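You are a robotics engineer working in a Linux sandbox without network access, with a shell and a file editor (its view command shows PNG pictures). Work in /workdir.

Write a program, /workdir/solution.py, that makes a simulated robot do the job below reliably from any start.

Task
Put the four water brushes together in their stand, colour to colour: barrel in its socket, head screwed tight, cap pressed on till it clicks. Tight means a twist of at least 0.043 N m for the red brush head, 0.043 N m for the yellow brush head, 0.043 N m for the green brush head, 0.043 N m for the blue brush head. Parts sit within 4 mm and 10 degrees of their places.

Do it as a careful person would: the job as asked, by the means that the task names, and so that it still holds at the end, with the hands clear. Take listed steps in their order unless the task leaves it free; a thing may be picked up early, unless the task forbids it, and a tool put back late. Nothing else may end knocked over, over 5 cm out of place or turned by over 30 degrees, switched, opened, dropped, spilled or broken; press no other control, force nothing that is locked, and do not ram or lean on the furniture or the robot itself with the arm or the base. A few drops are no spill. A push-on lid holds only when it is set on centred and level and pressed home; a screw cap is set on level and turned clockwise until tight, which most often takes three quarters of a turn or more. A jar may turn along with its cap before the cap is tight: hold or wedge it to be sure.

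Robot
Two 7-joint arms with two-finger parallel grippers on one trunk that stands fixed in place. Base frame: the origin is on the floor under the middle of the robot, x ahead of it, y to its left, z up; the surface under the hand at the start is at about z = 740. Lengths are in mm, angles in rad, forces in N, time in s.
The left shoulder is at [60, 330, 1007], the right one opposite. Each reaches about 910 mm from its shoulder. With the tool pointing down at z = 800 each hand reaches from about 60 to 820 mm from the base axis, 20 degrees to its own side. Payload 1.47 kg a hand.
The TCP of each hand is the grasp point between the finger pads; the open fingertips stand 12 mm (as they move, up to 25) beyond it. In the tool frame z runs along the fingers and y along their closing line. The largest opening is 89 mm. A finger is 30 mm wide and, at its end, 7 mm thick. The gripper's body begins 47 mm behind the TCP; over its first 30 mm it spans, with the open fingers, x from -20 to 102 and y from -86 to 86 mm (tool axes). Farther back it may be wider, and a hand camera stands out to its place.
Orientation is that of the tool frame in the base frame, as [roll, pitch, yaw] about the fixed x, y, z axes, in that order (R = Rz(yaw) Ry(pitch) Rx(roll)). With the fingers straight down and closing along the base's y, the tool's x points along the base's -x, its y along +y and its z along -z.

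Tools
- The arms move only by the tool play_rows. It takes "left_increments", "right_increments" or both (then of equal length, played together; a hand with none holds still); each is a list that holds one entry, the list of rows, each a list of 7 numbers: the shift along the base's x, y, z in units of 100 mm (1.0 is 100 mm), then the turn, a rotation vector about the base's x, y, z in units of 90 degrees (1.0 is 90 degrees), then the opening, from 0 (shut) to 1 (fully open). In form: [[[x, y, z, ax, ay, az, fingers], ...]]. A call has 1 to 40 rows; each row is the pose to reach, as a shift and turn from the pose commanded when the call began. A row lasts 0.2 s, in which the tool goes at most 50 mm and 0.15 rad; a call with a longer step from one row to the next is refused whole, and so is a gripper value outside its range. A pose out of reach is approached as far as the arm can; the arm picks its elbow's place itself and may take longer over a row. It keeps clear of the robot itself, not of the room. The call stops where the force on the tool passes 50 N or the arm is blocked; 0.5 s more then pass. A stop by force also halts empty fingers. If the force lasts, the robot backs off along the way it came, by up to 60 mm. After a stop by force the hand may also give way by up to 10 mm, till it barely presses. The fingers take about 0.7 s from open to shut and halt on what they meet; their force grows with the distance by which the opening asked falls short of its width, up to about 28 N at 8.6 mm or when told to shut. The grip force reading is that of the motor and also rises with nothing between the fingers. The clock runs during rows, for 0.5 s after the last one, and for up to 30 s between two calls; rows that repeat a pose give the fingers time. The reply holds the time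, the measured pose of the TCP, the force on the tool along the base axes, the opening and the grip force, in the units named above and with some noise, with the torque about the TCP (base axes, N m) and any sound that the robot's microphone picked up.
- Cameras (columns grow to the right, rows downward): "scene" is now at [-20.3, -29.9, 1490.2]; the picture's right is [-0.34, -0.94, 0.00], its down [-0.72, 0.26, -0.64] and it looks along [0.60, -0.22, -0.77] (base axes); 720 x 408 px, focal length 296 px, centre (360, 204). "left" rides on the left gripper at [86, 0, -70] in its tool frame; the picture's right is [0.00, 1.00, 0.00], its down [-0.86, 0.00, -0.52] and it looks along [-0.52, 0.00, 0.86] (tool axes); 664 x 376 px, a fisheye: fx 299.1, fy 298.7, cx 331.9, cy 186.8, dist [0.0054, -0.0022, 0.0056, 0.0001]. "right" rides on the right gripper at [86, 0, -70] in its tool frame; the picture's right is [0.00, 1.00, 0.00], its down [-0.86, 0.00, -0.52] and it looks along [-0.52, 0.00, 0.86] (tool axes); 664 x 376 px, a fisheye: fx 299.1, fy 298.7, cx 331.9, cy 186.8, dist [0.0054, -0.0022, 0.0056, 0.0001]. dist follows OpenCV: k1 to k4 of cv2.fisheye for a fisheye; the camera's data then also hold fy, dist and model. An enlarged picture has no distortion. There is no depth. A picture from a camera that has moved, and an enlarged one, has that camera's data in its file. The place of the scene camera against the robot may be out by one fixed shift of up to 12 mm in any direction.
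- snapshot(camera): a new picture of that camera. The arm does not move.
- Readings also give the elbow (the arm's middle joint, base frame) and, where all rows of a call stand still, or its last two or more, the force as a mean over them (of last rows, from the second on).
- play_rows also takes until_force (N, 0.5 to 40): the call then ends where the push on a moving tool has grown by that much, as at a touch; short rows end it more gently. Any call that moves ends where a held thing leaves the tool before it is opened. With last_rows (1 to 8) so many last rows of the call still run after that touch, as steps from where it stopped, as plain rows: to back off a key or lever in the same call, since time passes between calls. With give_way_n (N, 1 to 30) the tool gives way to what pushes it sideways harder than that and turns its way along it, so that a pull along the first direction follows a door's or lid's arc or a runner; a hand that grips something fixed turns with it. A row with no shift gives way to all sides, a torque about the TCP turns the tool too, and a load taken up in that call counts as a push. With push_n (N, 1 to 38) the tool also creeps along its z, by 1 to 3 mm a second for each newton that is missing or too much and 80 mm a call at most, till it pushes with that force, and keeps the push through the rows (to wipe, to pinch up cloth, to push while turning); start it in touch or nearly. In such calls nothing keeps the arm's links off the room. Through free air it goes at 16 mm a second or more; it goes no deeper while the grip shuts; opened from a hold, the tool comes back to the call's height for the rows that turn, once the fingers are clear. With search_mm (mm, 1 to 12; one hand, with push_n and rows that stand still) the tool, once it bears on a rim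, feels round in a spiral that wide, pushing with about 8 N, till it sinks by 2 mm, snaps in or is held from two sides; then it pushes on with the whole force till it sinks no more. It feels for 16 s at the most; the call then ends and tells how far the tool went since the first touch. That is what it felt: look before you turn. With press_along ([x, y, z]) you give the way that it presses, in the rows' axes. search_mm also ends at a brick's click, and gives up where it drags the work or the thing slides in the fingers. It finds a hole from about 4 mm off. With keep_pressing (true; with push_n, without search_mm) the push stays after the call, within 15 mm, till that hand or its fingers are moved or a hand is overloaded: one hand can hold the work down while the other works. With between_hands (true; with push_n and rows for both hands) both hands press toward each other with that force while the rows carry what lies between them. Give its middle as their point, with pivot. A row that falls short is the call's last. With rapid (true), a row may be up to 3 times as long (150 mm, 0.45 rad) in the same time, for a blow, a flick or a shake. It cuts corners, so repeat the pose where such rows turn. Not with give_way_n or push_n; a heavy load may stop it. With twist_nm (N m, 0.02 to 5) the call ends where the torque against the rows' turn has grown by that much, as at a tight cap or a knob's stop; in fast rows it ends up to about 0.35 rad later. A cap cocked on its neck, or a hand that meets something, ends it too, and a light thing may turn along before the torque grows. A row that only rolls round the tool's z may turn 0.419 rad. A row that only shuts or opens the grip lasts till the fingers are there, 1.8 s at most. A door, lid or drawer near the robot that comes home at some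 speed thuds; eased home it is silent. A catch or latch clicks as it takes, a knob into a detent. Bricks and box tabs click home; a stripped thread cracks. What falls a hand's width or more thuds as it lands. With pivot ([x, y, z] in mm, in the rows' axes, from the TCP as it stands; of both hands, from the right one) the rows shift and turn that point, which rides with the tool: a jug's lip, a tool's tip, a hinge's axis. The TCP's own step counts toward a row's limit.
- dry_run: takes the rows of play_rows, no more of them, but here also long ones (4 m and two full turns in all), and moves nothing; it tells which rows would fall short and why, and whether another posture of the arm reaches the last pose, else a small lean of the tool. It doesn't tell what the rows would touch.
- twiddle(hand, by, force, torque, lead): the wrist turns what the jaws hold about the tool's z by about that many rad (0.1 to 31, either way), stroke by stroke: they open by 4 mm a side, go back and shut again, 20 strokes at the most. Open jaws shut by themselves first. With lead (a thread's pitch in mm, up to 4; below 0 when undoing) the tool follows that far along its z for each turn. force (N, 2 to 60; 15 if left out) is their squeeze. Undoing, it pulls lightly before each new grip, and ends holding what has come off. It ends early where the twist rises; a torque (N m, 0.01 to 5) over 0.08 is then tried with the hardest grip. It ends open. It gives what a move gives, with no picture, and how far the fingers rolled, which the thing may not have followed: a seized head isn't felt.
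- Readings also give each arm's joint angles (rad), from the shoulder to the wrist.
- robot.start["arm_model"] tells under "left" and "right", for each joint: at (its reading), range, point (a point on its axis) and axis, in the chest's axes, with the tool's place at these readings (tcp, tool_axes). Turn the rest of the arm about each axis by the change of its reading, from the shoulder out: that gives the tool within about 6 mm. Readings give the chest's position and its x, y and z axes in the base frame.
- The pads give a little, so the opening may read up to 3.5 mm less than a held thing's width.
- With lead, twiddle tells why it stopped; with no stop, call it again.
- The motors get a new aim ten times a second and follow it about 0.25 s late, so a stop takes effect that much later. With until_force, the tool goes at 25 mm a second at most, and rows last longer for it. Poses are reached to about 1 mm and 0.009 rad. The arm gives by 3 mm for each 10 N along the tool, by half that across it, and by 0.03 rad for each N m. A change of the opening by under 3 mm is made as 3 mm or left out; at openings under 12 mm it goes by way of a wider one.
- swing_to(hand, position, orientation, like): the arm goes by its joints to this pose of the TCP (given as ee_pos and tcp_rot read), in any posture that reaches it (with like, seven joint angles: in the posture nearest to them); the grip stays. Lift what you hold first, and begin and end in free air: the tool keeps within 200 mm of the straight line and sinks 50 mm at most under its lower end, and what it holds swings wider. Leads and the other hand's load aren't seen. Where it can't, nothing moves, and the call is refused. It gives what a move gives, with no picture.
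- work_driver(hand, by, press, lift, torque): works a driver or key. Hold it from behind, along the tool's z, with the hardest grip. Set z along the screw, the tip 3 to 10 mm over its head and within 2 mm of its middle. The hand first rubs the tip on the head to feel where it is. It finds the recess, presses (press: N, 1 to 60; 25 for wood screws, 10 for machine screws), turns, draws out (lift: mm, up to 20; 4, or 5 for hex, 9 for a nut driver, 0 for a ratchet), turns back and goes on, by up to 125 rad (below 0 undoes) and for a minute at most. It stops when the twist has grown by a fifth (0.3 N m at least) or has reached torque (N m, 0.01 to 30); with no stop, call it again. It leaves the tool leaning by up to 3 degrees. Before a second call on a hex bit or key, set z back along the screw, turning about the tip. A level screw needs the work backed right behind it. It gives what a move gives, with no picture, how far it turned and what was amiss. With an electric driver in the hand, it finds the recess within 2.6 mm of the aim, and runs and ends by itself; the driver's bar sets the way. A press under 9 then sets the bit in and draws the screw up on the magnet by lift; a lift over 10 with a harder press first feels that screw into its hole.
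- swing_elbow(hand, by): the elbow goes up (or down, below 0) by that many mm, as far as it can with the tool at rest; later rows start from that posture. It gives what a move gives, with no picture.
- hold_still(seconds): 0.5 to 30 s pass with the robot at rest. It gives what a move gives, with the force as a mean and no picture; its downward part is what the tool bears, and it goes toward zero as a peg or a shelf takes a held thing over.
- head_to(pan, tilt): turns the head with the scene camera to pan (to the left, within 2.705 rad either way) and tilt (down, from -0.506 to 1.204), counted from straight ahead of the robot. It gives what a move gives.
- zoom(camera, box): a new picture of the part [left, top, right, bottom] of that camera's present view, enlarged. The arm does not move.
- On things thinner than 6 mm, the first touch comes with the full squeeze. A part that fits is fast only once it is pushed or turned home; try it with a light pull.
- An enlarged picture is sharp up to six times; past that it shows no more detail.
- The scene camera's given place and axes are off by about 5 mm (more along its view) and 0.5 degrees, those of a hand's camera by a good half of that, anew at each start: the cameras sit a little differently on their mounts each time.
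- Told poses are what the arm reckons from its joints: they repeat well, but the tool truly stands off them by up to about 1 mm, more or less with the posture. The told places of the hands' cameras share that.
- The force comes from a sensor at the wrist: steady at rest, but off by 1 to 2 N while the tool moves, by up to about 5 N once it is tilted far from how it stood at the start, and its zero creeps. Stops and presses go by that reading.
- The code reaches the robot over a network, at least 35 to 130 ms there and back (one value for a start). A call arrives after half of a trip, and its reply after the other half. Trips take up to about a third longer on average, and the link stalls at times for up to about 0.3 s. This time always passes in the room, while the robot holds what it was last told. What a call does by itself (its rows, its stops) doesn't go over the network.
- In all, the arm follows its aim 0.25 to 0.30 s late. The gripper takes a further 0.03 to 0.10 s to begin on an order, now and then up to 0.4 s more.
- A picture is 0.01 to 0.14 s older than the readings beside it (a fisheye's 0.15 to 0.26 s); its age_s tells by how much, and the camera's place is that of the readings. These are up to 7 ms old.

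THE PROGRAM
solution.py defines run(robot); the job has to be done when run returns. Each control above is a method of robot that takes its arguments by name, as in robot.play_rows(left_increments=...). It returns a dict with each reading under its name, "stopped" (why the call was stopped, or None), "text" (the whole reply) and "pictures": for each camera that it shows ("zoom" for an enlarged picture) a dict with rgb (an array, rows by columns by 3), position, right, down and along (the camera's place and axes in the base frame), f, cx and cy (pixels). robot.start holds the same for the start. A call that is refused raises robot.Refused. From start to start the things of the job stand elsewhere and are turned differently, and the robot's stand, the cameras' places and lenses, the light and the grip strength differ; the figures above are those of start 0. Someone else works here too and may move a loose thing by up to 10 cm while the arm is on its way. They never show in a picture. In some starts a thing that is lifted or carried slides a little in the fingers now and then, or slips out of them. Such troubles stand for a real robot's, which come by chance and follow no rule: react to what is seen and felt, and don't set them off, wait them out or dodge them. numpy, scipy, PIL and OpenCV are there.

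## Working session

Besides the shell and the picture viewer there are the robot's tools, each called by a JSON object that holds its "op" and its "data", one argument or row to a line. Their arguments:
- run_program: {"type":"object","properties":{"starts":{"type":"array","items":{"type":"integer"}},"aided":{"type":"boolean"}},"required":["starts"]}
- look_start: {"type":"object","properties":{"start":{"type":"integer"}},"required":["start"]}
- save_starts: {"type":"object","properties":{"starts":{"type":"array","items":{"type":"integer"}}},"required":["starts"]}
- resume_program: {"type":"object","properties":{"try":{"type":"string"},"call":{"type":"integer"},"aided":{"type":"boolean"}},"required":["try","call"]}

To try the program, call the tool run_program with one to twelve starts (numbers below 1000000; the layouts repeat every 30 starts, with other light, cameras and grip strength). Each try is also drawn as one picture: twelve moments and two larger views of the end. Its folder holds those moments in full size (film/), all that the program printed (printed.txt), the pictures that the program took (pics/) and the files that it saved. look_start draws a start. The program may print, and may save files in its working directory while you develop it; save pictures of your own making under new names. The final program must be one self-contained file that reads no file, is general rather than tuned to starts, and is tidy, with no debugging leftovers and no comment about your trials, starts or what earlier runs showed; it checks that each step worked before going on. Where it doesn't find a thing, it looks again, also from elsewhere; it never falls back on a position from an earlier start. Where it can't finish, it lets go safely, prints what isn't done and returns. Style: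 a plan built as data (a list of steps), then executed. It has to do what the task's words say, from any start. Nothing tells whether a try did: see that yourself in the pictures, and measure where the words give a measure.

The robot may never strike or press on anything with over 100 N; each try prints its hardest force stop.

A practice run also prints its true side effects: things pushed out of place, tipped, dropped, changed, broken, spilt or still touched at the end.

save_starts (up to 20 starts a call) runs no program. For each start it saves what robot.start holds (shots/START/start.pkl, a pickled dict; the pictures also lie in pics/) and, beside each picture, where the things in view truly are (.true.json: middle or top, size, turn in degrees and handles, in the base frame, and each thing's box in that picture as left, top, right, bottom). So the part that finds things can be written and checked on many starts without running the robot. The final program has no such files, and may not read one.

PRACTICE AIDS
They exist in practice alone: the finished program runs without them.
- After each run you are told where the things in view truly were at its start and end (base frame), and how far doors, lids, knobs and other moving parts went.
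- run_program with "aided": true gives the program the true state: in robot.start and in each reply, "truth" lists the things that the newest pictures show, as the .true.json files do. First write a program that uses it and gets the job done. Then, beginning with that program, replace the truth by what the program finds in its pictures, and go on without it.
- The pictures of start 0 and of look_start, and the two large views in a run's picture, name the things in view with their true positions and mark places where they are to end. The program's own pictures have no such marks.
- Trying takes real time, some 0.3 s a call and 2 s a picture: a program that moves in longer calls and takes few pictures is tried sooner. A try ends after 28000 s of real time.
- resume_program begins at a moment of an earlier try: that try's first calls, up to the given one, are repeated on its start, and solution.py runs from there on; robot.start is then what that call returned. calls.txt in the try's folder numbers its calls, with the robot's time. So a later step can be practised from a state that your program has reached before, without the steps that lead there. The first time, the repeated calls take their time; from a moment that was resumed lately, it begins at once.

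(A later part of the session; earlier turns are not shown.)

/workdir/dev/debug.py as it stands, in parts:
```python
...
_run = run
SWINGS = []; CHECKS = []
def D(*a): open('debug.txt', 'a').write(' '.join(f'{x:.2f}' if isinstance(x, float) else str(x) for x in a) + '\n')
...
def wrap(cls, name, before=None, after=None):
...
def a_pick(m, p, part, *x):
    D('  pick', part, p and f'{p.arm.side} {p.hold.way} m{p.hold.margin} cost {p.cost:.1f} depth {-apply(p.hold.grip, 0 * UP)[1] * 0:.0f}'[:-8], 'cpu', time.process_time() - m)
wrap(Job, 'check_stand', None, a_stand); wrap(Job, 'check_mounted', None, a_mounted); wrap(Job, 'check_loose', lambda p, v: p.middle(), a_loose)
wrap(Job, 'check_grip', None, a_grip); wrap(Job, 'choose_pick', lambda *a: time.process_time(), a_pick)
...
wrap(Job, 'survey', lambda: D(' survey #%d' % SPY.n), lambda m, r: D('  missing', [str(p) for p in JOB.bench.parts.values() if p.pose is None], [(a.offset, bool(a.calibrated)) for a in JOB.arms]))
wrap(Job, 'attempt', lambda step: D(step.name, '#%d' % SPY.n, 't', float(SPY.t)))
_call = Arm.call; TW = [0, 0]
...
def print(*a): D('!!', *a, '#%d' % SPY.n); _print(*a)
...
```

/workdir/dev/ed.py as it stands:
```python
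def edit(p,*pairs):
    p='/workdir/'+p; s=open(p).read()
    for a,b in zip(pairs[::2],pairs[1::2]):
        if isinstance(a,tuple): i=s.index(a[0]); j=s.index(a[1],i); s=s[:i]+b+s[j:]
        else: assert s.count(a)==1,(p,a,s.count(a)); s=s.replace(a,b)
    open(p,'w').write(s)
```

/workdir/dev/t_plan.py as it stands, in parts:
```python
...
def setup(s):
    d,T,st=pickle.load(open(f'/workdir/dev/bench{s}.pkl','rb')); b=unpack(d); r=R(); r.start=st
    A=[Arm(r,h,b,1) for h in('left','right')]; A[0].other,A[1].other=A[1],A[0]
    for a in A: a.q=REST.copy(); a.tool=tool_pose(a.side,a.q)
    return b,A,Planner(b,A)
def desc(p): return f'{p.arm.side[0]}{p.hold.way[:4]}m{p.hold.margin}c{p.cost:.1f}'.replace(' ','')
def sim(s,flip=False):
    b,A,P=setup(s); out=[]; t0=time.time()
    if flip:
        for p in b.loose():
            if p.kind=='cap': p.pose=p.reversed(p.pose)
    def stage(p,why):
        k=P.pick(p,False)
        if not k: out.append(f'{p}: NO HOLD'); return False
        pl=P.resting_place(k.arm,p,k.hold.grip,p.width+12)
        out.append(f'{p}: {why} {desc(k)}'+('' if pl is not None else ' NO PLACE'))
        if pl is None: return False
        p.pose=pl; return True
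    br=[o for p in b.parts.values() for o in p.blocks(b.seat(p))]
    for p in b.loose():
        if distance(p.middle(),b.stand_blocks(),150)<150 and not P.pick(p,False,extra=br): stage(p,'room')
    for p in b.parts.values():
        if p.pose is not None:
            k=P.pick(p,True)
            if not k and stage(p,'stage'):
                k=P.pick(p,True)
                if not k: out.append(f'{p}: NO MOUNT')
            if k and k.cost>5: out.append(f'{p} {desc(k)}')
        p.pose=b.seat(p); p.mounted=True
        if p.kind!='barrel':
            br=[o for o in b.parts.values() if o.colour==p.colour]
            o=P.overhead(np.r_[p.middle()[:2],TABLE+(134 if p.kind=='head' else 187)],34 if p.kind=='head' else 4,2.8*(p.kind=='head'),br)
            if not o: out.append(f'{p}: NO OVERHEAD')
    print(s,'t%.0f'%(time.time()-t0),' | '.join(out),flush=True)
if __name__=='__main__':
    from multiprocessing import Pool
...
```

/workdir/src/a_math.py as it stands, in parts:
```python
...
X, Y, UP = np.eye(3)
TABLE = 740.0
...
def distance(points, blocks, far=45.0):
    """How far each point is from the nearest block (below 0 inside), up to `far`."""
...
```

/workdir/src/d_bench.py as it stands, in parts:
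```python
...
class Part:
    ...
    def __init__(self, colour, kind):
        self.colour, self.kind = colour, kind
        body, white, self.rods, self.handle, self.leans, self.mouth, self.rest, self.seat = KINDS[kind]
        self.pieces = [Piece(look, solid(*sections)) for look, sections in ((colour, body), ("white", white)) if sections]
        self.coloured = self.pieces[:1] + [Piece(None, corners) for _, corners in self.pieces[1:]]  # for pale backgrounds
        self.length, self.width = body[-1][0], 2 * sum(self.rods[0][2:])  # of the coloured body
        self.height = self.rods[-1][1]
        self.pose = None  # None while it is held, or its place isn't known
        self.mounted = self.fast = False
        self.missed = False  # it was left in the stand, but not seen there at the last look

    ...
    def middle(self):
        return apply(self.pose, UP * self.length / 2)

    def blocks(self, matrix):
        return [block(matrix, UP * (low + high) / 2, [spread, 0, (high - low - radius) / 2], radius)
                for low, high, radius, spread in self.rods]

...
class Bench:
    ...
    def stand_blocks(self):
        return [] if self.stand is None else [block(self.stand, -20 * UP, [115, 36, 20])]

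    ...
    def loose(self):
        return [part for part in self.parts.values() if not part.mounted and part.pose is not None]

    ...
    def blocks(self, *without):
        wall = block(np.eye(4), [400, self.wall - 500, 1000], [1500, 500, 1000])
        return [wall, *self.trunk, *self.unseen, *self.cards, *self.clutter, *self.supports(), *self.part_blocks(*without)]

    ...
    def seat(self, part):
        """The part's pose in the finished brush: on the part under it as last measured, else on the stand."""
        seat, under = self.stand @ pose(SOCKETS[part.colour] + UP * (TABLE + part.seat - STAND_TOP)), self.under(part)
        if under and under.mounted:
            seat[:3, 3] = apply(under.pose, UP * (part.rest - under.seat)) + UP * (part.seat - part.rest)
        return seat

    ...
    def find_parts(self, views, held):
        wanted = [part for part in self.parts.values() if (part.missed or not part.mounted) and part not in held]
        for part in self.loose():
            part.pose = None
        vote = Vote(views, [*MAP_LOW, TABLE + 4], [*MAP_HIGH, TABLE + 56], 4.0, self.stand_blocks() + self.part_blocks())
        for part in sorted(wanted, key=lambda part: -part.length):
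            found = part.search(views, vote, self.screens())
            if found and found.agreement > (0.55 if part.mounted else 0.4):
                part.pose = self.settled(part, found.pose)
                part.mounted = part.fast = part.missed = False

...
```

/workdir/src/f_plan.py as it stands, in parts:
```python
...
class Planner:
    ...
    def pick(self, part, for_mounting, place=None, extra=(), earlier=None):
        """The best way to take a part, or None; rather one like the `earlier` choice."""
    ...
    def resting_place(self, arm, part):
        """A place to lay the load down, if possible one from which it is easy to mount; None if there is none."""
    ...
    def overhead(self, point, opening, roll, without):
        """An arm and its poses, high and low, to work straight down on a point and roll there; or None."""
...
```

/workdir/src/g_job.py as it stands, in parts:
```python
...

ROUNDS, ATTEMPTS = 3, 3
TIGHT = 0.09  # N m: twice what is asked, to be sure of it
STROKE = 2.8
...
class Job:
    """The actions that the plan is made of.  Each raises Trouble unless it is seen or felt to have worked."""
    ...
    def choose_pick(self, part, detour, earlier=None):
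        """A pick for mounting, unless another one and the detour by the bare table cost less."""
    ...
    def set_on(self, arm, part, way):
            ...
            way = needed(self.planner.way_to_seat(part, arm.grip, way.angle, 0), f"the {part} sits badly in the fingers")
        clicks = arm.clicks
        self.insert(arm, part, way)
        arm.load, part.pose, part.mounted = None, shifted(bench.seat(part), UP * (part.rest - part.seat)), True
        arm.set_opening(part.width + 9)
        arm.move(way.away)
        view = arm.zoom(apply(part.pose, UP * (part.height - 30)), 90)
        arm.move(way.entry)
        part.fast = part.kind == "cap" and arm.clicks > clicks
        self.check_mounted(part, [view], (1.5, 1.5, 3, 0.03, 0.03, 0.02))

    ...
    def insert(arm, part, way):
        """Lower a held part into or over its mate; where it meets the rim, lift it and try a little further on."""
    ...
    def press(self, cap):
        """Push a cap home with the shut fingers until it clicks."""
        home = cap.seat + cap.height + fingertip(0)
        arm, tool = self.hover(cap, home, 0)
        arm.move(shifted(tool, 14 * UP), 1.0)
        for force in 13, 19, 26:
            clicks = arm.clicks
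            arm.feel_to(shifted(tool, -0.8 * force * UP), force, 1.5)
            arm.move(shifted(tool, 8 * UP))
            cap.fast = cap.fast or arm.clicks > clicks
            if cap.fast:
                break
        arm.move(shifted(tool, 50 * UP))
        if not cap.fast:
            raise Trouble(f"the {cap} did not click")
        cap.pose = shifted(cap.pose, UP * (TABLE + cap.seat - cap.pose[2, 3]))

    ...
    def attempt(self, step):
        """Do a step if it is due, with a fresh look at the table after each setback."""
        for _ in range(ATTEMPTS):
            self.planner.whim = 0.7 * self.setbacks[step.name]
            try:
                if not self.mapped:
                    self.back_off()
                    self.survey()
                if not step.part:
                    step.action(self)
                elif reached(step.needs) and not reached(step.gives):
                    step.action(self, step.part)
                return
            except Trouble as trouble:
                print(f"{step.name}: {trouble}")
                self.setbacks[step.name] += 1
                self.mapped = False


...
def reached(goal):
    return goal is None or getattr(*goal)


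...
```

```bash
cd /workdir && cat > /tmp/e3.py <<'EOF'
import sys; sys.path.insert(0,'/workdir/dev')
from ed import edit
edit('src/d_bench.py','self.mounted = self.fast = False\n','self.mounted = self.clicked = self.fast = False\n',
'part.mounted = part.fast = part.missed = False','part.mounted = part.clicked = part.fast = part.missed = False')
edit('src/g_job.py','''part.fast = part.kind == "cap" and arm.clicks > clicks''','part.clicked = arm.clicks > clicks',
'cap.fast = cap.fast or arm.clicks > clicks','cap.fast = cap.clicked or arm.clicks > clicks',
'ROUNDS, ATTEMPTS = 3, 3\n','ROUNDS, ATTEMPTS, PATIENCE = 3, 3, 30  # through the plan, at a step, and setbacks in all\n',
'''            self.planner.whim = 0.7 * self.setbacks[step.name]
''','''            if step.part and sum(self.setbacks.values()) > PATIENCE:
                return
            self.planner.whim = 0.7 * self.setbacks[step.name]
''')
edit('dev/t_plan.py',
('def sim(','if __name__'),'''def sim(s):
    b,A,P=setup(s); out=[]; t0=time.time(); J=Job.__new__(Job); J.planner=P
    def stage(p,k,why):
        k.arm.grip,k.arm.width=k.hold.grip,k.hold.across if len(k.hold.way)==2 else p.width
        pl=P.resting_place(k.arm,p)
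        out.append(f'{p}: {why} {desc(k)}'+('' if pl is not None else ' NO PLACE'))
        if pl is not None: p.pose=pl
    br=[o for p in b.parts.values() for o in p.blocks(b.seat(p))]
    for p in b.loose():
        if distance(p.middle(),b.stand_blocks(),150)<150 and not P.pick(p,False,extra=br): stage(p,J.choose_pick(p,0),'room')
    for p in b.parts.values():
        try:
            for detour in (3.5,8,99) if p.pose is not None else ():
                k=J.choose_pick(p,detour)
                if k.for_mounting: break
                stage(p,k,'st')
            if k.cost>4: out.append(f'{p} {desc(k)}')
        except Trouble as t: out.append(str(t).upper())
        p.pose=b.seat(p); p.mounted=True
        if p.kind!='barrel':
            br=[o for o in b.parts.values() if o.colour==p.colour]
            o=P.overhead(np.r_[p.middle()[:2],TABLE+(134 if p.kind=='head' else 187)],34 if p.kind=='head' else 4,2.8*(p.kind=='head'),br)
            if not o: out.append(f'{p}: NO OVERHEAD')
    print(s,'t%.0f'%(time.time()-t0),' | '.join(out).replace('barrel','b').replace('yellow','y').replace('green','g').replace('blue','bl'),flush=True)
''')
edit('dev/debug.py',
("    D('  pick', part","wrap(Job, 'check_stand'"),
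'''    D('  pick', part, p and f'{p.arm.side} {p.hold.way} m{p.hold.margin} cost {p.cost:.1f} {"M" * p.for_mounting}', 'cpu', time.process_time() - m)
    global PICK; PICK = p
    if not p or p.cost > 4: dump_bench(f'b{SPY.n:04d}')
def plain(x):
    if isinstance(x, Block): return ('B', *x)
    if isinstance(x, list): return [plain(i) for i in x]
    return x
def dump_bench(name):
    b = JOB.bench
    pickle.dump(({k: plain(v) for k, v in b.__dict__.items() if k != 'parts'}, {k: (p.pose, p.mounted) for k, p in b.parts.items()}, SPY.truth), open(name + '.pkl', 'wb'))
def a_take(m, r, part, *x):
    if PICK: D('  took', bool(r), 'w', PICK.arm.width, 'F', PICK.arm.force, 'off', (PICK.arm.tool - PICK.hold.tool)[:3, 3] - 70 * UP * bool(r))
wrap(Job, 'take', None, a_take)
''',
"SWINGS = []; CHECKS = []","SWINGS = []; CHECKS = []; PICK = None",
"lambda step: D(step.name, '#%d' % SPY.n, 't', float(SPY.t))","lambda step: (not step.part or (reached(step.needs) and not reached(step.gives))) and D(step.name, '#%d' % SPY.n, 't', float(SPY.t))")
EOF
python3 /tmp/e3.py && grep -n "def unpack" -A12 dev/t_map.py; cd dev && OMP_NUM_THREADS=1 python3 t_plan.py 0 1 2 3 4 5 6 7 8 9 10 11
```

```text
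11:def unpack(d):
12-    b=Bench(d['wall']); b.unseen=[]; b.stand=d['stand']; b.bare=d['bare']
13-    for k in('boards','cards','clutter'): setattr(b,k,[Block(*x) for x in d[k]])
14-    for k,p in d['parts'].items(): b.parts[k].pose=p
15-    return b
16-def report(s,b,T):
17-    out=[s,'wall',b.wall,'stand',b.stand[:2,3]-T['brush stand']['centre'][:2],round((np.degrees(np.arctan2(b.stand[1,0],b.stand[0,0]))-T['brush stand']['yaw']+180)%360-180,1),'boards',len(b.boards),'cards',len(b.cards),'clutter',len(b.clutter)]
18-    for (c,k),p in b.parts.items():
19-        tt=T[f'{c} brush {k}']
20-        if p.pose is None: out+=['|',p,'NOT FOUND']; continue
21-        e=apply(p.pose,UP*LEN[k]/2)-tt['centre']; dt=np.degrees(np.arccos(p.pose[2,2]))-tt['tilt']
22-        if norm(e)>4 or (abs(dt)>15 and k!='cap'): out+=['|',p,e,round(dt)]
23-    print(*out,flush=True)
1 t13 g head: st l(25,1,0,0)m4.5c0.4 | bl head: st r(0,0,0,0)m4.5c0.5
0 t34 g b: st r(25,0,0,0)m4.5c0.1 | bl b: st r(25,0,0,0)m4.5c0.1 | red cap: st r(25,1,0,0)m4.5c0.6 | bl cap: st r(25,1,0,0)m4.5c0.7
2 t22 red head: st r(25,1,-14,0)m4.5c1.7 | y head: st r(25,1,0,0)m4.5c0.4 | bl head: st r(25,1,0,0)m4.5c0.4 | y cap r(35,0,14,0)m2c6.0 | bl cap: st r(0,0,14,0)m0.7c9.5
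3 t16 y b: st r(25,1,0,0)m4.5c0.5 | g head: st r(25,0,0,0)m4.5c0.3 | bl head: st r(0,0,0,0)m4.5c0.9 | y cap: st r(25,1,0,0)m4.5c0.4 | bl cap r(35,0,-14,0)m4.5c4.3
5 t41 red b: st r(25,0,0,0)m4.5c0.3 | y b: st r(25,1,0,0)m4.5c0.6 | g b: st r(25,0,0,0)m4.5c0.2 | bl b: st r(0,0,0,0)m4.5c0.4 | y cap: st r(0,0,0,0)m4.5c0.4
6 t16 red head: st r(45,1,0,0)m2c3.7 | g cap: st r(25,1,0,0)m4.5c0.4
4 t81 g b: st r(0,0,0,0)m4.5c0.4 | bl b: st r(25,0,0,0)m4.5c0.6 | red head: st r(0,1,0,0)m4.5c1.3 | g head: st r(25,0,14,25)m4.5c4.8 | bl head: st r(45,0,0,25)m4.5c4.8 | y cap: st l(0,0,0,0)m4.5c1.4 | g cap: st r(25,1,0,0)m4.5c0.7
7 t17 red head: st r(25,1,0,0)m4.5c2.3 | g head: st r(25,1,-14,0)m4.5c2.4 | bl head: st r(25,1,0,0)m4.5c0.4
8 t27 red b: st r(25,1,0,0)m4.5c0.4 | y b: st r(25,1,0,0)m4.5c0.4 | g b: st r(25,1,0,0)m4.5c0.4 | bl b: st r(25,1,0,0)m4.5c0.5 | red head: st r(25,0,0,45)m4.5c7.0 | g head: st r(0,0,0,0)m4.5c0.4 | bl head: st r(25,1,0,0)m4.5c0.4 | red cap: st r(25,1,0,0)m4.5c0.4 | bl cap: st r(25,1,0,0)m4.5c0.4
9 t20 red head: st l(0,0,0,0)m4.5c0.5 | bl head: st r(0,1,0,0)m4.5c0.7 | bl cap: st r(0,0,0,0)m4.5c0.4
10 t24 g b: st r(0,0,0,0)m4.5c0.4 | g b r(35,0,0,0)m4.5c4.8 | red head: st r(25,1,14,0)m0.7c7.7 | y head: st r(25,1,0,0)m4.5c0.4 | bl cap: st r(25,1,0,0)m4.5c0.5
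11 t26 red b: st r(0,0,0,0)m4.5c0.4 | y b: st r(25,1,0,0)m4.5c0.8 | red head: st l(45,0,14,-25)m4.5c4.6 | y head: st r(25,1,-14,0)m4.5c2.4 | bl head l(45,0,-14,0)m2c5.9 | y cap: st r(25,1,0,0)m4.5c0.4 | bl cap: st l(0,1,0,0)m4.5c0.8
```

```bash
cd /workdir; wc -l src/*.py; ls dev runs | head -80
```

```text
  277 src/a_math.py
  102 src/b_view.py
  151 src/c_fit.py
  261 src/d_bench.py
  244 src/e_arm.py
  216 src/f_plan.py
  362 src/g_job.py
 1613 total
dev:
base0.py
bench0.pkl
bench1.pkl
bench10.pkl
bench11.pkl
bench2.pkl
bench3.pkl
bench4.pkl
bench5.pkl
bench6.pkl
bench7.pkl
bench8.pkl
bench9.pkl
cam0.py
collect.py
data.py
debug.py
dump_survey.py
ed.py
exp_park.py
exp_press.py
exp_sw.py
feels.py
fits.pkl
kin0.py
lib.py
mont.py
pk.py
plan0.py
sh.py
summ.py
t1.py
t2.py
t_fing.py
t_flip.py
t_map.py
t_ov.py
t_part.py
t_plan.py
t_prof.py
t_rail.py
t_s2.py
t_shape.py
t_surv.py
t_sw.py
t_sw2.py
t_sw3.py
t_sw4.py
t_wall.py
truth.py

runs:
002_start1
004_start0
005_start0
006_start0
007_start0
008_start0
009_start0
010_start0
011_start0
012_start0
013_start0
014_start0
015_start0
016_start0
017_start0
018_start0
019_start0
020_start0
021_start0
022_start0
023_start12
023_start16
023_start18
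023_start20
023_start26
023_start4
023_start8
```

```bash
cd /workdir; cat src/a_math.py src/b_view.py src/c_fit.py
```

```text
"""Assemble four water brushes in their stand: barrels, then heads, then caps.

The hand cameras find the parts by colour and measure them by their outlines.
Every grasp, placing and arm path is checked against a model of the table built
from the same pictures.  Lengths are in mm, angles in rad, forces in N.
"""
import itertools
from collections import Counter, namedtuple

import cv2
import numpy as np
from numpy.linalg import inv
from scipy.spatial.transform import Rotation

X, Y, UP = np.eye(3)
TABLE = 740.0
COLOURS = ("red", "yellow", "green", "blue")


class Trouble(Exception):
    """A step did not work out; it may be tried again."""


# ------------------------------------------------------------------ geometry

def norm(v):
    return np.linalg.norm(v, axis=-1)


def unit(v):
    return v / (norm(v)[..., None] + 1e-12)


def heading(angle):
    return np.array([np.cos(angle), np.sin(angle), 0.0])


def pose(place=(0, 0, 0), axes=np.eye(3)):
    matrix = np.eye(4)
    matrix[:3, :3], matrix[:3, 3] = axes, place
    return matrix


def frame(z, x):
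    """Right-handed axes with the given z, and x as near as it can be to the given x."""
    z = unit(np.asarray(z, float))
    y = np.cross(z, x)
    y = unit(y if norm(y) > 1e-6 else np.cross(z, np.roll(x, 1)))
    return np.column_stack([np.cross(y, z), y, z])


def shifted(matrix, by):
    return pose(by) @ matrix


def apply(matrix, points):
    """Points of a frame (or of each in a stack of frames) in the frame around it."""
    points = np.asarray(points, float)
    place = matrix[..., :3, 3] if points.ndim == 1 else matrix[..., None, :3, 3]
    return points @ np.swapaxes(matrix[..., :3, :3], -1, -2) + place


def turn(vector):
    return Rotation.from_rotvec(vector).as_matrix()


def turn_between(start, end):
    return Rotation.from_matrix(end[..., :3, :3] @ np.swapaxes(start[..., :3, :3], -1, -2)).as_rotvec()


def sweep(poses):
    """Poses close together along the straight ways between the given ones."""
    steps = [poses[0]]
    for start, end in zip(poses, poses[1:]):
        shift, spin = end[:3, 3] - start[:3, 3], turn_between(start, end)
        shares = np.linspace(0, 1, 2 + int(max(norm(shift) / 6, norm(spin) / 0.06)))[1:]
        steps += [pose(start[:3, 3] + shift * share, turn(spin * share) @ start[:3, :3]) for share in shares]
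    return np.array(steps)


def spun(matrix, angle):
    return matrix @ pose(axes=about(2, angle))


def angle_between(a, b):
    return np.arccos(np.clip(np.sum(unit(a) * unit(b), axis=-1), -1, 1))


def about(axis, angle):
    """Rotation matrices about the x, y or z axis (0, 1, 2) for an array of angles."""
    i, j = (axis + 1) % 3, (axis + 2) % 3
    matrix = np.zeros(np.shape(angle) + (3, 3))
    matrix[..., axis, axis] = 1
    matrix[..., i, i] = matrix[..., j, j] = np.cos(angle)
    matrix[..., j, i] = np.sin(angle)
    matrix[..., i, j] = -np.sin(angle)
    return matrix


def roll_pitch_yaw(matrix):
    yaw = np.arctan2(matrix[1, 0], matrix[0, 0])
    rest = about(2, -yaw) @ matrix[:3, :3]
    return [float(np.arctan2(-rest[1, 2], rest[1, 1])), float(np.arctan2(-rest[2, 0], rest[0, 0])), float(yaw)]


Block = namedtuple("Block", "pose half radius")  # a box, grown all round by a radius


def block(within, middle, half, radius=0.0):
    return Block(within @ pose(middle), np.array(half, float), radius)


def distance(points, blocks, far=45.0):
    """How far each point is from the nearest block (below 0 inside), up to `far`."""
    flat = points.reshape(-1, 3)
    nearest = np.full(len(flat), far)
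    low, high = flat.min(0), flat.max(0)
    for matrix, half, radius in blocks:
        middle, extent = matrix[:3, 3], np.abs(matrix[:3, :3]) @ half + radius + far
        if np.any(middle - extent > high) or np.any(middle + extent < low):
            continue
        near = np.flatnonzero(np.abs(flat[:, 2] - middle[2]) < extent[2])
        for axis in (1, 0):
            near = near[np.abs(flat[near, axis] - middle[axis]) < extent[axis]]
        beyond = np.abs((flat[near] - middle) @ matrix[:3, :3]) - half
        gap = norm(np.maximum(beyond, 0)) + np.minimum(beyond.max(1), 0) - radius
        nearest[near] = np.minimum(nearest[near], gap)
    return nearest.reshape(points.shape[:-1])


def hidden(points, eye, blocks):
    """Which points lie in a block or behind it."""
    covered = np.zeros(points.shape[:-1], bool)
    for matrix, half, radius in blocks:
        start, way = (eye - matrix[:3, 3]) @ matrix[:3, :3], (points - eye) @ matrix[:3, :3] + 1e-9
        enter, leave = 0.0, 1.0
        for axis in range(3):
            middle, spread = -start[axis] / way[..., axis], (half[axis] + radius) / np.abs(way[..., axis])
            enter, leave = np.maximum(enter, middle - spread), np.minimum(leave, middle + spread)
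        covered |= enter < leave
    return covered


def clearance(middles, radii, blocks):
    """Room round each ball, up to 40 mm; the balls run along the last axis but one."""
    room = np.empty(middles.shape[:-1])
    for group in (radii < 16, radii >= 16):
        if group.any():
            room[..., group] = distance(middles[..., group, :], blocks, radii[group].max() + 40) - radii[group]
    return np.minimum(room, 40)


def room_along(poses, balls, blocks):
    """The least room round balls (x, y, z, radius) that ride on a frame through some poses."""
    return clearance(apply(sweep(poses), balls[:, :3]), balls[:, 3], blocks).min()


# ---------------------------------------------------------------- kinematics

SHOULDER = {"left": np.array([60.0, 330.0, 1007.0]), "right": np.array([60.0, -330.0, 1007.0])}
SIGNS = {"left": np.array([-1.0, 1, -1, 1, -1, 1, -1]), "right": np.ones(7)}
LOW = np.array([-3.054, -2.024, -3.054, 0.42, -3.054, -1.658, -3.054])
HIGH = np.array([3.054, 2.059, 3.054, 3.159, 3.054, 3.106, 3.054])
REST = np.array([-0.25, -0.85, 0.25, 2.3, 0.0, 1.5, 0.0])
LEVERS = np.array([600, 600, 400, 500, 280, 280, 110])
UPPER_ARM, FOREARM, WRIST = np.array([[52.5, 0, 293], [-77.5, 0, 342.5], [-76, 0, 247]])
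FULL_OPENING = 88.8
CAMERA = pose([86, 0, -70], frame([-0.517, 0, 0.856], Y))

# Balls (x, y, z, radius) that cover links 2 to 6 of the right arm; the left is its mirror image.
LINK_BALLS = [np.array(balls, float) for balls in (
    [(0, 80, 0, 58), (0, 75, 65, 52), (0, 25, 130, 50), (0, 0, 190, 50)],
    [(-45, 0, -50, 50), (-45, 35, -30, 45), (0, 0, 0, 54), (0, -50, 0, 50)],
    [(0, -95, 0, 48), (-40, -100, 35, 40), (-77, -90, 75, 44), (-77, -45, 75, 46), (-77, 10, 55, 48),
     (-77, 0, 135, 46), (-77, 0, 185, 46)],
    [(0, -15, -120, 40), (0, -60, -65, 32), (0, -62, 0, 42)],
    [(0, -5, 0, 46), (0, 25, 0, 44), (-76, 0, -10, 46), (-76, 0, 45, 44), (-76, 0, 95, 44)])]
LINK_RADII = np.concatenate(LINK_BALLS)[:, 3] + 10


def fingertip(opening):
    """How far the fingertips stand beyond the TCP."""
    return np.sqrt(55 ** 2 - (opening / 2 - 8.9) ** 2) - 30


def hand_balls(opening):
    """Balls that cover the gripper and its camera, in the tool frame, with a little to spare."""
    tip, face = fingertip(opening), opening / 2
    side = [(x, face + 3.5, tip - 3.5, 4.2) for x in np.linspace(-12.5, 12.5, 6)]
    side += [(x, face + 3.5, tip - back, 4.2) for x in (-12.5, 12.5) for back in (9, 15, 22, 30, 38)]
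    side += [(x, face + 8.5, tip - back, 6.5) for x in (-3.5, 3.5) for back in (15, 24, 33)]
    knuckle = np.linspace([face + 11.5, tip - 46], [face * 0.75 + 49, tip - 77], 5)
    side += [(x, y, z, 10.5) for x in (-6, 6) for y, z in knuckle]
    side += [(x, y, -62, 18) for x in (-8, 16) for y in (14, 41)] + [(4, 30, -88, 31), (0, 14, -130, 44)]
    middle = [(-44, 0, -96, 23), (-44, 0, -114, 23), (94, 0, -86, 30), (93, 0, -72, 17), (58, 0, -105, 20)]
    return np.concatenate([side, np.array(side) * [1, -1, 1, 1], middle])


def links(side, q):
    """Axes and origins of links 2 to 6, and the tool's pose, for a stack of postures."""
    upper = about(2, q[:, 0]) @ about(1, q[:, 1])
    rolled = upper @ about(2, q[:, 2])
    fore = rolled @ about(1, q[:, 3])
    twisted = fore @ about(2, q[:, 4])
    hand = twisted @ about(1, q[:, 5])
    shoulder = np.tile(SHOULDER[side], (len(q), 1))
    elbow = shoulder + rolled @ UPPER_ARM
    wrist = elbow + fore @ FOREARM
    tool = np.tile(np.eye(4), (len(q), 1, 1))
    tool[:, :3, :3], tool[:, :3, 3] = hand @ about(2, q[:, 6] + np.pi), wrist + hand @ WRIST
    return (upper, rolled, fore, twisted, hand), (shoulder, elbow, elbow, wrist, wrist), tool


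def tool_pose(side, q):
    return links(side, np.atleast_2d(q))[2].reshape(q.shape[:-1] + (4, 4))


def arm_balls(side, q, in_hand=np.zeros((0, 4))):
    """Middles and radii of the balls on the links, then of those given in the tool frame."""
    axes, origins, tool = links(side, q)
    mirror = [1, SIGNS[side][0], 1]
    middles = [(balls[:, :3] * mirror) @ np.swapaxes(link, 1, 2) + origin[:, None]
               for balls, link, origin in zip(LINK_BALLS, axes, origins)]
    return np.concatenate(middles + [apply(tool, in_hand[:, :3])], 1), np.r_[LINK_RADII, in_hand[:, 3]]


def postures(side, target, count=90):
    """Postures that reach a tool pose, in closed form, for many angles of the last joint."""
    last = np.linspace(-2.8, 2.8, count)
    hand = target[:3, :3] @ about(2, -last - np.pi)
    to_wrist = target[:3, 3] - hand @ WRIST - SHOULDER[side]
    way, wrist_axis = unit(to_wrist), hand[:, :, 1]
    a, b = norm(UPPER_ARM), norm(FOREARM)
    found = []
    with np.errstate(invalid="ignore", divide="ignore"):
        bend = np.arccos((norm(to_wrist) ** 2 - a * a - b * b) / (2 * a * b)) + angle_between(UPPER_ARM, FOREARM)
        in_arm = UPPER_ARM + about(1, bend) @ FOREARM
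        slant = np.arctan2(in_arm[:, 0], in_arm[:, 2])
        along = np.sum(way * wrist_axis, 1)
        across = wrist_axis - along[:, None] * way
        swivel = np.arccos(-along / norm(across) / np.tan(bend - slant))[:, None]
        for branch, flip in itertools.product((1, -1), repeat=2):
            out = np.cos(swivel) * unit(across) + branch * np.sin(swivel) * np.cross(way, unit(across))
            y = np.cross(way, out)
            z = np.cos(slant)[:, None] * way - np.sin(slant)[:, None] * out
            x = np.cross(y, z)
            fore = np.stack([x, y, z], -1) @ about(1, bend)
            local = np.swapaxes(fore, 1, 2) @ hand
            twist = np.arctan2(-local[:, 0, 1], local[:, 1, 1])
            nod = np.arctan2(-local[:, 2, 0], local[:, 2, 2])
            found.append(np.column_stack([np.arctan2(flip * z[:, 1], flip * z[:, 0]), flip * np.arccos(z[:, 2]),
                                          np.arctan2(flip * y[:, 2], -flip * x[:, 2]), bend, twist, nod, last]))
    found = np.concatenate(found)
    return found[joint_room(found) > 0.16]


def joint_room(q):
    return np.minimum(q - LOW, HIGH - q).min(-1)


def follow(side, q, target):
    """Where postures end when the tool goes straight to a near pose with least joint motion (nan if it can't)."""
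    for _ in range(6):
        (upper, rolled, fore, twisted, hand), (shoulder, elbow, _, wrist, _), tool = links(side, np.nan_to_num(q))
        tcp = tool[:, :3, 3]
        axes = np.stack([np.tile(UP, (len(q), 1)), upper[..., 1], upper[..., 2], rolled[..., 1], fore[..., 2],
                         twisted[..., 1], hand[..., 2]], 1)
        arms = tcp[:, None] - np.stack([shoulder] * 3 + [elbow, wrist, wrist, tcp], 1)
        rates = np.concatenate([np.cross(axes, arms) / 300, axes], 2)
        error = np.column_stack([(target[:3, 3] - tcp) / 300, turn_between(tool, target)])
        step = (rates @ np.linalg.solve(np.swapaxes(rates, 1, 2) @ rates + 1e-4 * np.eye(6), error[..., None]))[..., 0]
        q = q + step / np.maximum(1, np.abs(step).max(1, keepdims=True) / 0.3)
    return np.where(norm(error)[:, None] < 0.004, q, np.nan)


def joint_line(start, end):
    return np.linspace(start, end, 2 + int(norm((end - start) * LEVERS) / 12))


# ------------------------------------------------------------------ pictures

WOOD = np.array([200.0, 173.0, 137.0])  # the table's colour after balancing


def ramp(value, low, high):
    return np.clip((value - low) / (high - low), 0, 1)


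def tints(rgb):
    """How much warmer (redder) and paler (bluer) than the table balanced colours are."""
    red, green, blue = np.moveaxis(rgb / WOOD + 0.02, -1, 0)
    return np.log(red / green), np.log(blue / green)


def likeness(rgb, look):
    """How much balanced colours look like a part's colour or a kind of surface, from 0 to 1."""
    red, green, blue = np.moveaxis(rgb, -1, 0) + 8
    if look == "red":
        return ramp(1 - (green + 1.5 * np.abs(green - blue)) / red, 0.1, 0.36)
    if look == "yellow":
        return ramp(1 - blue / green, 0.3, 0.55) * ramp(green / red, 0.62, 0.72) * ramp(green / red, 1.2, 1.05)
    if look == "green":
        return ramp(1 - np.maximum(red, blue) / green, 0.03, 0.3)
    if look == "blue":
        return ramp(1 - np.maximum(red, green) / blue, 0.12, 0.45)
    if look == "dark":
        return ramp(rgb.max(-1), 115, 60)
    warm, pale = tints(rgb)
    if look == "white":
        return ramp(pale, 0.04, 0.16) * ramp(pale, 0.5, 0.38) * ramp(np.abs(warm + 0.1), 0.2, 0.12) * ramp(red, 50, 70)
    if look == "board":
        return ramp(warm, 0.05, 0.13) * ramp(warm, 0.5, 0.4) * ramp(np.abs(pale + 0.08), 0.3, 0.2) * ramp(red, 45, 60)
    return ramp(np.abs(warm), 0.1, 0.06) * ramp(pale, 0.09, 0.05) * ramp(pale, -0.2, -0.14) * ramp(red, 55, 75)


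class View:
    """A picture with its camera's place and lens."""

    def __init__(self, picture, gains=1.0, offset=(0, 0, 0), screens=()):
        self.rgb, self.gains = cv2.GaussianBlur(picture["rgb"], (0, 0), 0.6), gains
        self.screens = list(screens)  # blocks that stand in the view
        self.axes = frame(picture["along"], picture["right"])
        self.eye = picture["position"] + self.axes @ offset
        self.focal = np.array([picture["f"], picture.get("fy", picture["f"])])
        self.centre = np.array([picture["cx"], picture["cy"]]) - 0.5
        self.bend = picture["dist"] if picture.get("model") == "fisheye" else None

    def pixels(self, points):
        """Columns and rows of points; far outside the picture for those that the lens can't see."""
        local = (points - self.eye) @ self.axes
        aside, ahead = np.hypot(local[..., 0], local[..., 1]) + 1e-9, local[..., 2]
        angle = np.arctan2(aside, ahead)
        if self.bend is None:
            radius = aside / np.maximum(ahead, 1e-3)
        else:
            radius = angle * np.polyval([*self.bend[::-1], 1], angle ** 2)
        return np.where(angle[..., None] < 1.05, self.centre + self.focal * local[..., :2] * (radius / aside)[..., None], -1e3)

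    def shows(self, points, screens=()):
        pixels = self.pixels(points)
        inside = np.all((pixels > 2) & (pixels < np.array(self.rgb.shape[1::-1]) - 3), -1)
        inside[inside] = ~hidden(points[inside], self.eye, [*self.screens, *screens])
        return inside

    def colours(self, points):
        """Balanced colours seen at points (at least a row of them); black outside the picture."""
        pixels = self.pixels(points).astype(np.float32)
        seen = cv2.remap(self.rgb, pixels.reshape(-1, *pixels.shape[-2:]), None, cv2.INTER_LINEAR)
        return (seen * np.float32(self.gains)).reshape(points.shape)

    def grain(self, point):
        """The size of a pixel at a point."""
        return norm(point - self.eye) / self.focal[0]


def grid(xs, ys, z):
    return np.stack(np.meshgrid(xs, ys, [z], indexing="ij"), -1)[:, :, 0].astype(float)


def colour_gains(view):
    """Gains that give the bare table its standard colour; most of what lies before the robot is table."""
    points = grid(np.arange(280, 680, 5), np.arange(-470, 120, 5), TABLE)
    seen = view.colours(points)[view.shows(points)]
    seen = seen[seen.max(1) > 0.6 * np.median(seen.max(1))] + 1
    ratios = np.log(seen / seen[:, 1:2])
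    usual = np.median(ratios, 0)
    for width in (0.15, 0.08, 0.05):
        like = norm(ratios - usual) < width
        usual = np.median(ratios[like], 0)
    return WOOD / np.exp(usual) / np.percentile(seen[like, 1], 65)


def side_wall(view):
    """Where the table ends on the robot's right: the wall there is paler than the wood."""
    ys = np.arange(-380.0, -780.0, -1.0)
    colours = view.colours(grid(np.arange(300, 700, 3), ys, TABLE))
    pale = np.ma.median(np.ma.masked_where(colours.max(-1) < 50, tints(colours)[1]), 0).filled(0)
    steps = np.convolve(pale, np.r_[np.ones(30), -np.ones(30)] / 30, "valid")
    return ys[np.argmax(steps) + 30] if steps.max() > 0.04 else ys[-1]


# ------------------------------------------------------------------ outlines

Piece = namedtuple("Piece", "look corners")  # a convex solid of one look; with no look it only hides edges
Fit = namedtuple("Fit", "pose agreement seen")  # shares of the outline that match, and that are in view


def solid(*sections):
    """Corners of a solid along z from its sections: (z, radius, straight half length in x, the same in y)."""
    around = np.array([heading(angle) for angle in np.radians(np.arange(3.75, 360, 7.5))])
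    return np.concatenate([around * radius + np.sign(around) * [*(straight or (0, 0)), 0] + z * UP
                           for z, radius, *straight in sections])


def outline(corners, eye, count):
    """Points spread along the outline of a convex solid as an eye sees it, and their outward normals."""
    local = (corners - eye) @ frame(corners.mean(0) - eye, X)
    flat = local[:, :2] / local[:, 2:]
    ring = cv2.convexHull(flat.astype(np.float32) * 1000, returnPoints=False)[:, 0]
    ring = np.r_[ring, ring[0]]
    along = np.r_[0, np.cumsum(norm(np.diff(flat[ring], axis=0)) + 1e-12)]
    places = np.interp((np.arange(count) + 0.5) / count * along[-1], along, np.arange(len(ring)))
    edge = places.astype(int)
    start, way = corners[ring[edge]], corners[ring[edge + 1]] - corners[ring[edge]]
    points = start + way * (places - edge)[:, None]
    return points, unit(np.cross(way, points - eye))


def edges(view, look, points, normals, reach):
    """How far along each normal the look ends, and whether it clearly does so within reach."""
    grain = view.grain(points[0])
    reach = max(reach, 2.5 * grain)
    step, wide = max(grain * 0.7, reach / 12), 5
    count = int(reach / step) + wide
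    colours = view.colours(points[:, None] + normals[:, None] * (np.arange(-count, count) + 0.5)[:, None] * step)
    sums = np.pad(np.cumsum(likeness(colours, look), 1), ((0, 0), (1, 0)))
    falls = (2 * sums[:, wide:-wide] - sums[:, :-2 * wide] - sums[:, 2 * wide:]) / wide
    start = np.argmax(falls - np.linspace(-0.3, 0.3, falls.shape[1]) ** 2, 1)
    window = np.take_along_axis(colours, (start[:, None] + np.arange(2 * wide))[..., None], 1)
    inner, outer = window[:, :2].mean(1), window[:, -2:].mean(1)
    change = outer - inner
    if look in COLOURS:  # shading on the part must not count
        change -= 0.9 * unit(inner) * np.sum(change * unit(inner), 1, keepdims=True)
    share = np.einsum("nkc,nc->nk", outer[:, None] - window, change) / (np.sum(change * (outer - inner), 1) + 1)[:, None]
    return (start - count + np.clip(share, 0, 1).sum(1)) * step, falls[np.arange(len(points)), start] > 0.4


def misses(pieces, matrix, view, reach, screens):
    """For each point of a shape's outlines: its place and normal, the way to the edge, the trust in that, if it shows."""
    table = []
    for look, corners in (piece for piece in pieces if piece.look):
        points, normals = outline(apply(matrix, corners), view.eye, int(np.ptp(corners, axis=0).max() * 1.2) + 16)
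        shown = view.shows(points + normals * 1.5, screens)
        for other in pieces:
            if other.corners is not corners:
                shown &= ~within_outline(points + normals * 0.7, apply(matrix, other.corners), view.eye)
        offsets, found = edges(view, look, points, normals, reach)
        table.append((points, normals, offsets, (found & shown) * (0.4 if look == "white" else 1.0), shown))
    return [np.concatenate(column) for column in zip(*table)]


def fit(pieces, start, views, slack, reach=5.0, screens=(), doubt=0.7):
    """Move a shape till its outlines lie on the edges in the views.

    `slack` tells how far it may shift along, and turn about, the axes that it starts with;
    `doubt` how far the view of it may be shifted in each picture.  All edges may also lie a little in or out.
    """
    matrix, axes = start, start[:3, :3]
    pivot = np.concatenate([piece.corners for piece in pieces if piece.look]).mean(0)
    stiffness = 1 / np.square([*slack, *np.repeat(doubt * np.ones(len(views)), 2), 0.1])
    moved = np.zeros(len(stiffness))
    for reach in np.maximum(reach * np.array([1, 0.8, 0.5, 0.3, 0.2, 0.1]), 0.9):
        middle, table = apply(matrix, pivot), []
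        for index, view in enumerate(views):
            sideways, own = frame(middle - view.eye, X)[:, :2], slice(6 + 2 * index, 8 + 2 * index)
            seen_at = shifted(matrix, sideways @ moved[own])
            points, normals, offsets, trust, shown = misses(pieces, seen_at, view, reach, screens)
            rates = np.zeros((len(points), len(moved)))
            rates[:, :3], rates[:, 3:6] = normals @ axes, np.cross(points - middle, normals) @ axes
            rates[:, own], rates[:, -1] = normals @ sideways, 1
            table.append((rates, offsets - moved[-1], trust, shown, view.grain(points)))
        rates, offsets, trust, shown, grain = map(np.concatenate, zip(*table))
        left = offsets
        for spread in np.maximum(reach * np.array([[1], [0.5], [0.3], [0.2]]), 0.6 * grain):
            weighted = rates.T * trust / (1 + (left / spread) ** 2) ** 2 / (0.5 + grain) ** 2
            change = np.linalg.solve(weighted @ rates + np.diag(stiffness), weighted @ offsets - stiffness * moved)
            left = offsets - rates @ change
        moved += change
        matrix = pose(middle + axes @ change[:3], turn(axes @ change[3:6])) @ pose(-middle) @ matrix
    matched = np.sum((trust > 0) * np.exp(-(left / (0.3 + grain)) ** 2))
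    return Fit(matrix, matched / max(shown.sum(), 20), shown.mean())


def best_fit(fits):
    return max(fits, key=lambda found: found.agreement * found.seen ** 0.5)


def within_outline(points, corners, eye):
    """Which points an eye sees in line with a convex solid."""
    rim, normals = outline(corners, eye, 24)
    return ((points - eye) @ normals.T).max(1) < 0


def finger_pieces(opening):
    """The ends of both fingers in the tool frame: a pad on a slightly larger plate."""
    flat = pose([0, 0, fingertip(opening) - 18], frame(-Y, X))
    layers = (0, 11.5, 13.9), (2.5, 12.4, 14.6), (6.8, 12.4, 14.6)
    return [Piece("dark", apply(flat, solid(*((side * (opening / 2 + out), 3.4, x, y) for out, x, y in layers))))
            for side in (1, -1)]


class Vote:
    """How far several views agree that each cell of a box has a given look."""

    def __init__(self, views, low, high, step, screens=()):
        self.low, self.step = np.array(low, float), step
        self.cells = np.stack(np.meshgrid(*(np.arange(a, b + 0.1, step) for a, b in zip(low, high)), indexing="ij"), -1)
        sheet = self.cells.reshape(len(self.cells), -1, 3)
        shown = np.array([view.shows(sheet, screens) for view in views])
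        self.colours = np.concatenate([view.colours(sheet)[mask] for view, mask in zip(views, shown)])
        self.shown = shown.reshape((-1,) + self.cells.shape[:-1])
        self.votes = {}

    def each(self, look):
        votes = np.zeros(self.shown.shape, np.float32)
        votes[self.shown] = likeness(self.colours, look)
        return votes

    def of(self, look):
        if look not in self.votes:
            self.votes[look] = self.each(look).sum(0) / np.maximum(self.shown.sum(0), 1.25)
        return self.votes[look]

    def ranked(self, centres, axes, probes, least):
        """Unlike poses, the best first, at which the probes (look, weight, points) meet their looks."""
        centres = centres[::1 + len(centres) // 4000]
        score = np.zeros((len(centres), len(axes)))
        shape = np.array(self.cells.shape[:-1])
        base = np.round((centres - self.low) / self.step).astype(int)
        for look, weight, points in probes:
            votes = self.of(look)
            for point in points:
                index = base[:, None] + np.round(axes @ point / self.step).astype(int)
                score += votes.flat[np.ravel_multi_index(np.moveaxis(index, -1, 0), shape, "clip")] * weight / len(points)
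        score -= 0.15 * (np.abs(axes[:, 2, 2]) - np.abs(axes[:, 2, 2]).min())  # things rather lie than stand
        while score.size and score.max() > least:
            centre, way = np.unravel_index(np.argmax(score), score.shape)
            yield pose(centres[centre], axes[way])
            alike = np.sum(axes * axes[way], (1, 2)) > 2.4
            score[np.ix_(norm(centres - centres[centre]) < 12, alike)] = -np.inf
```

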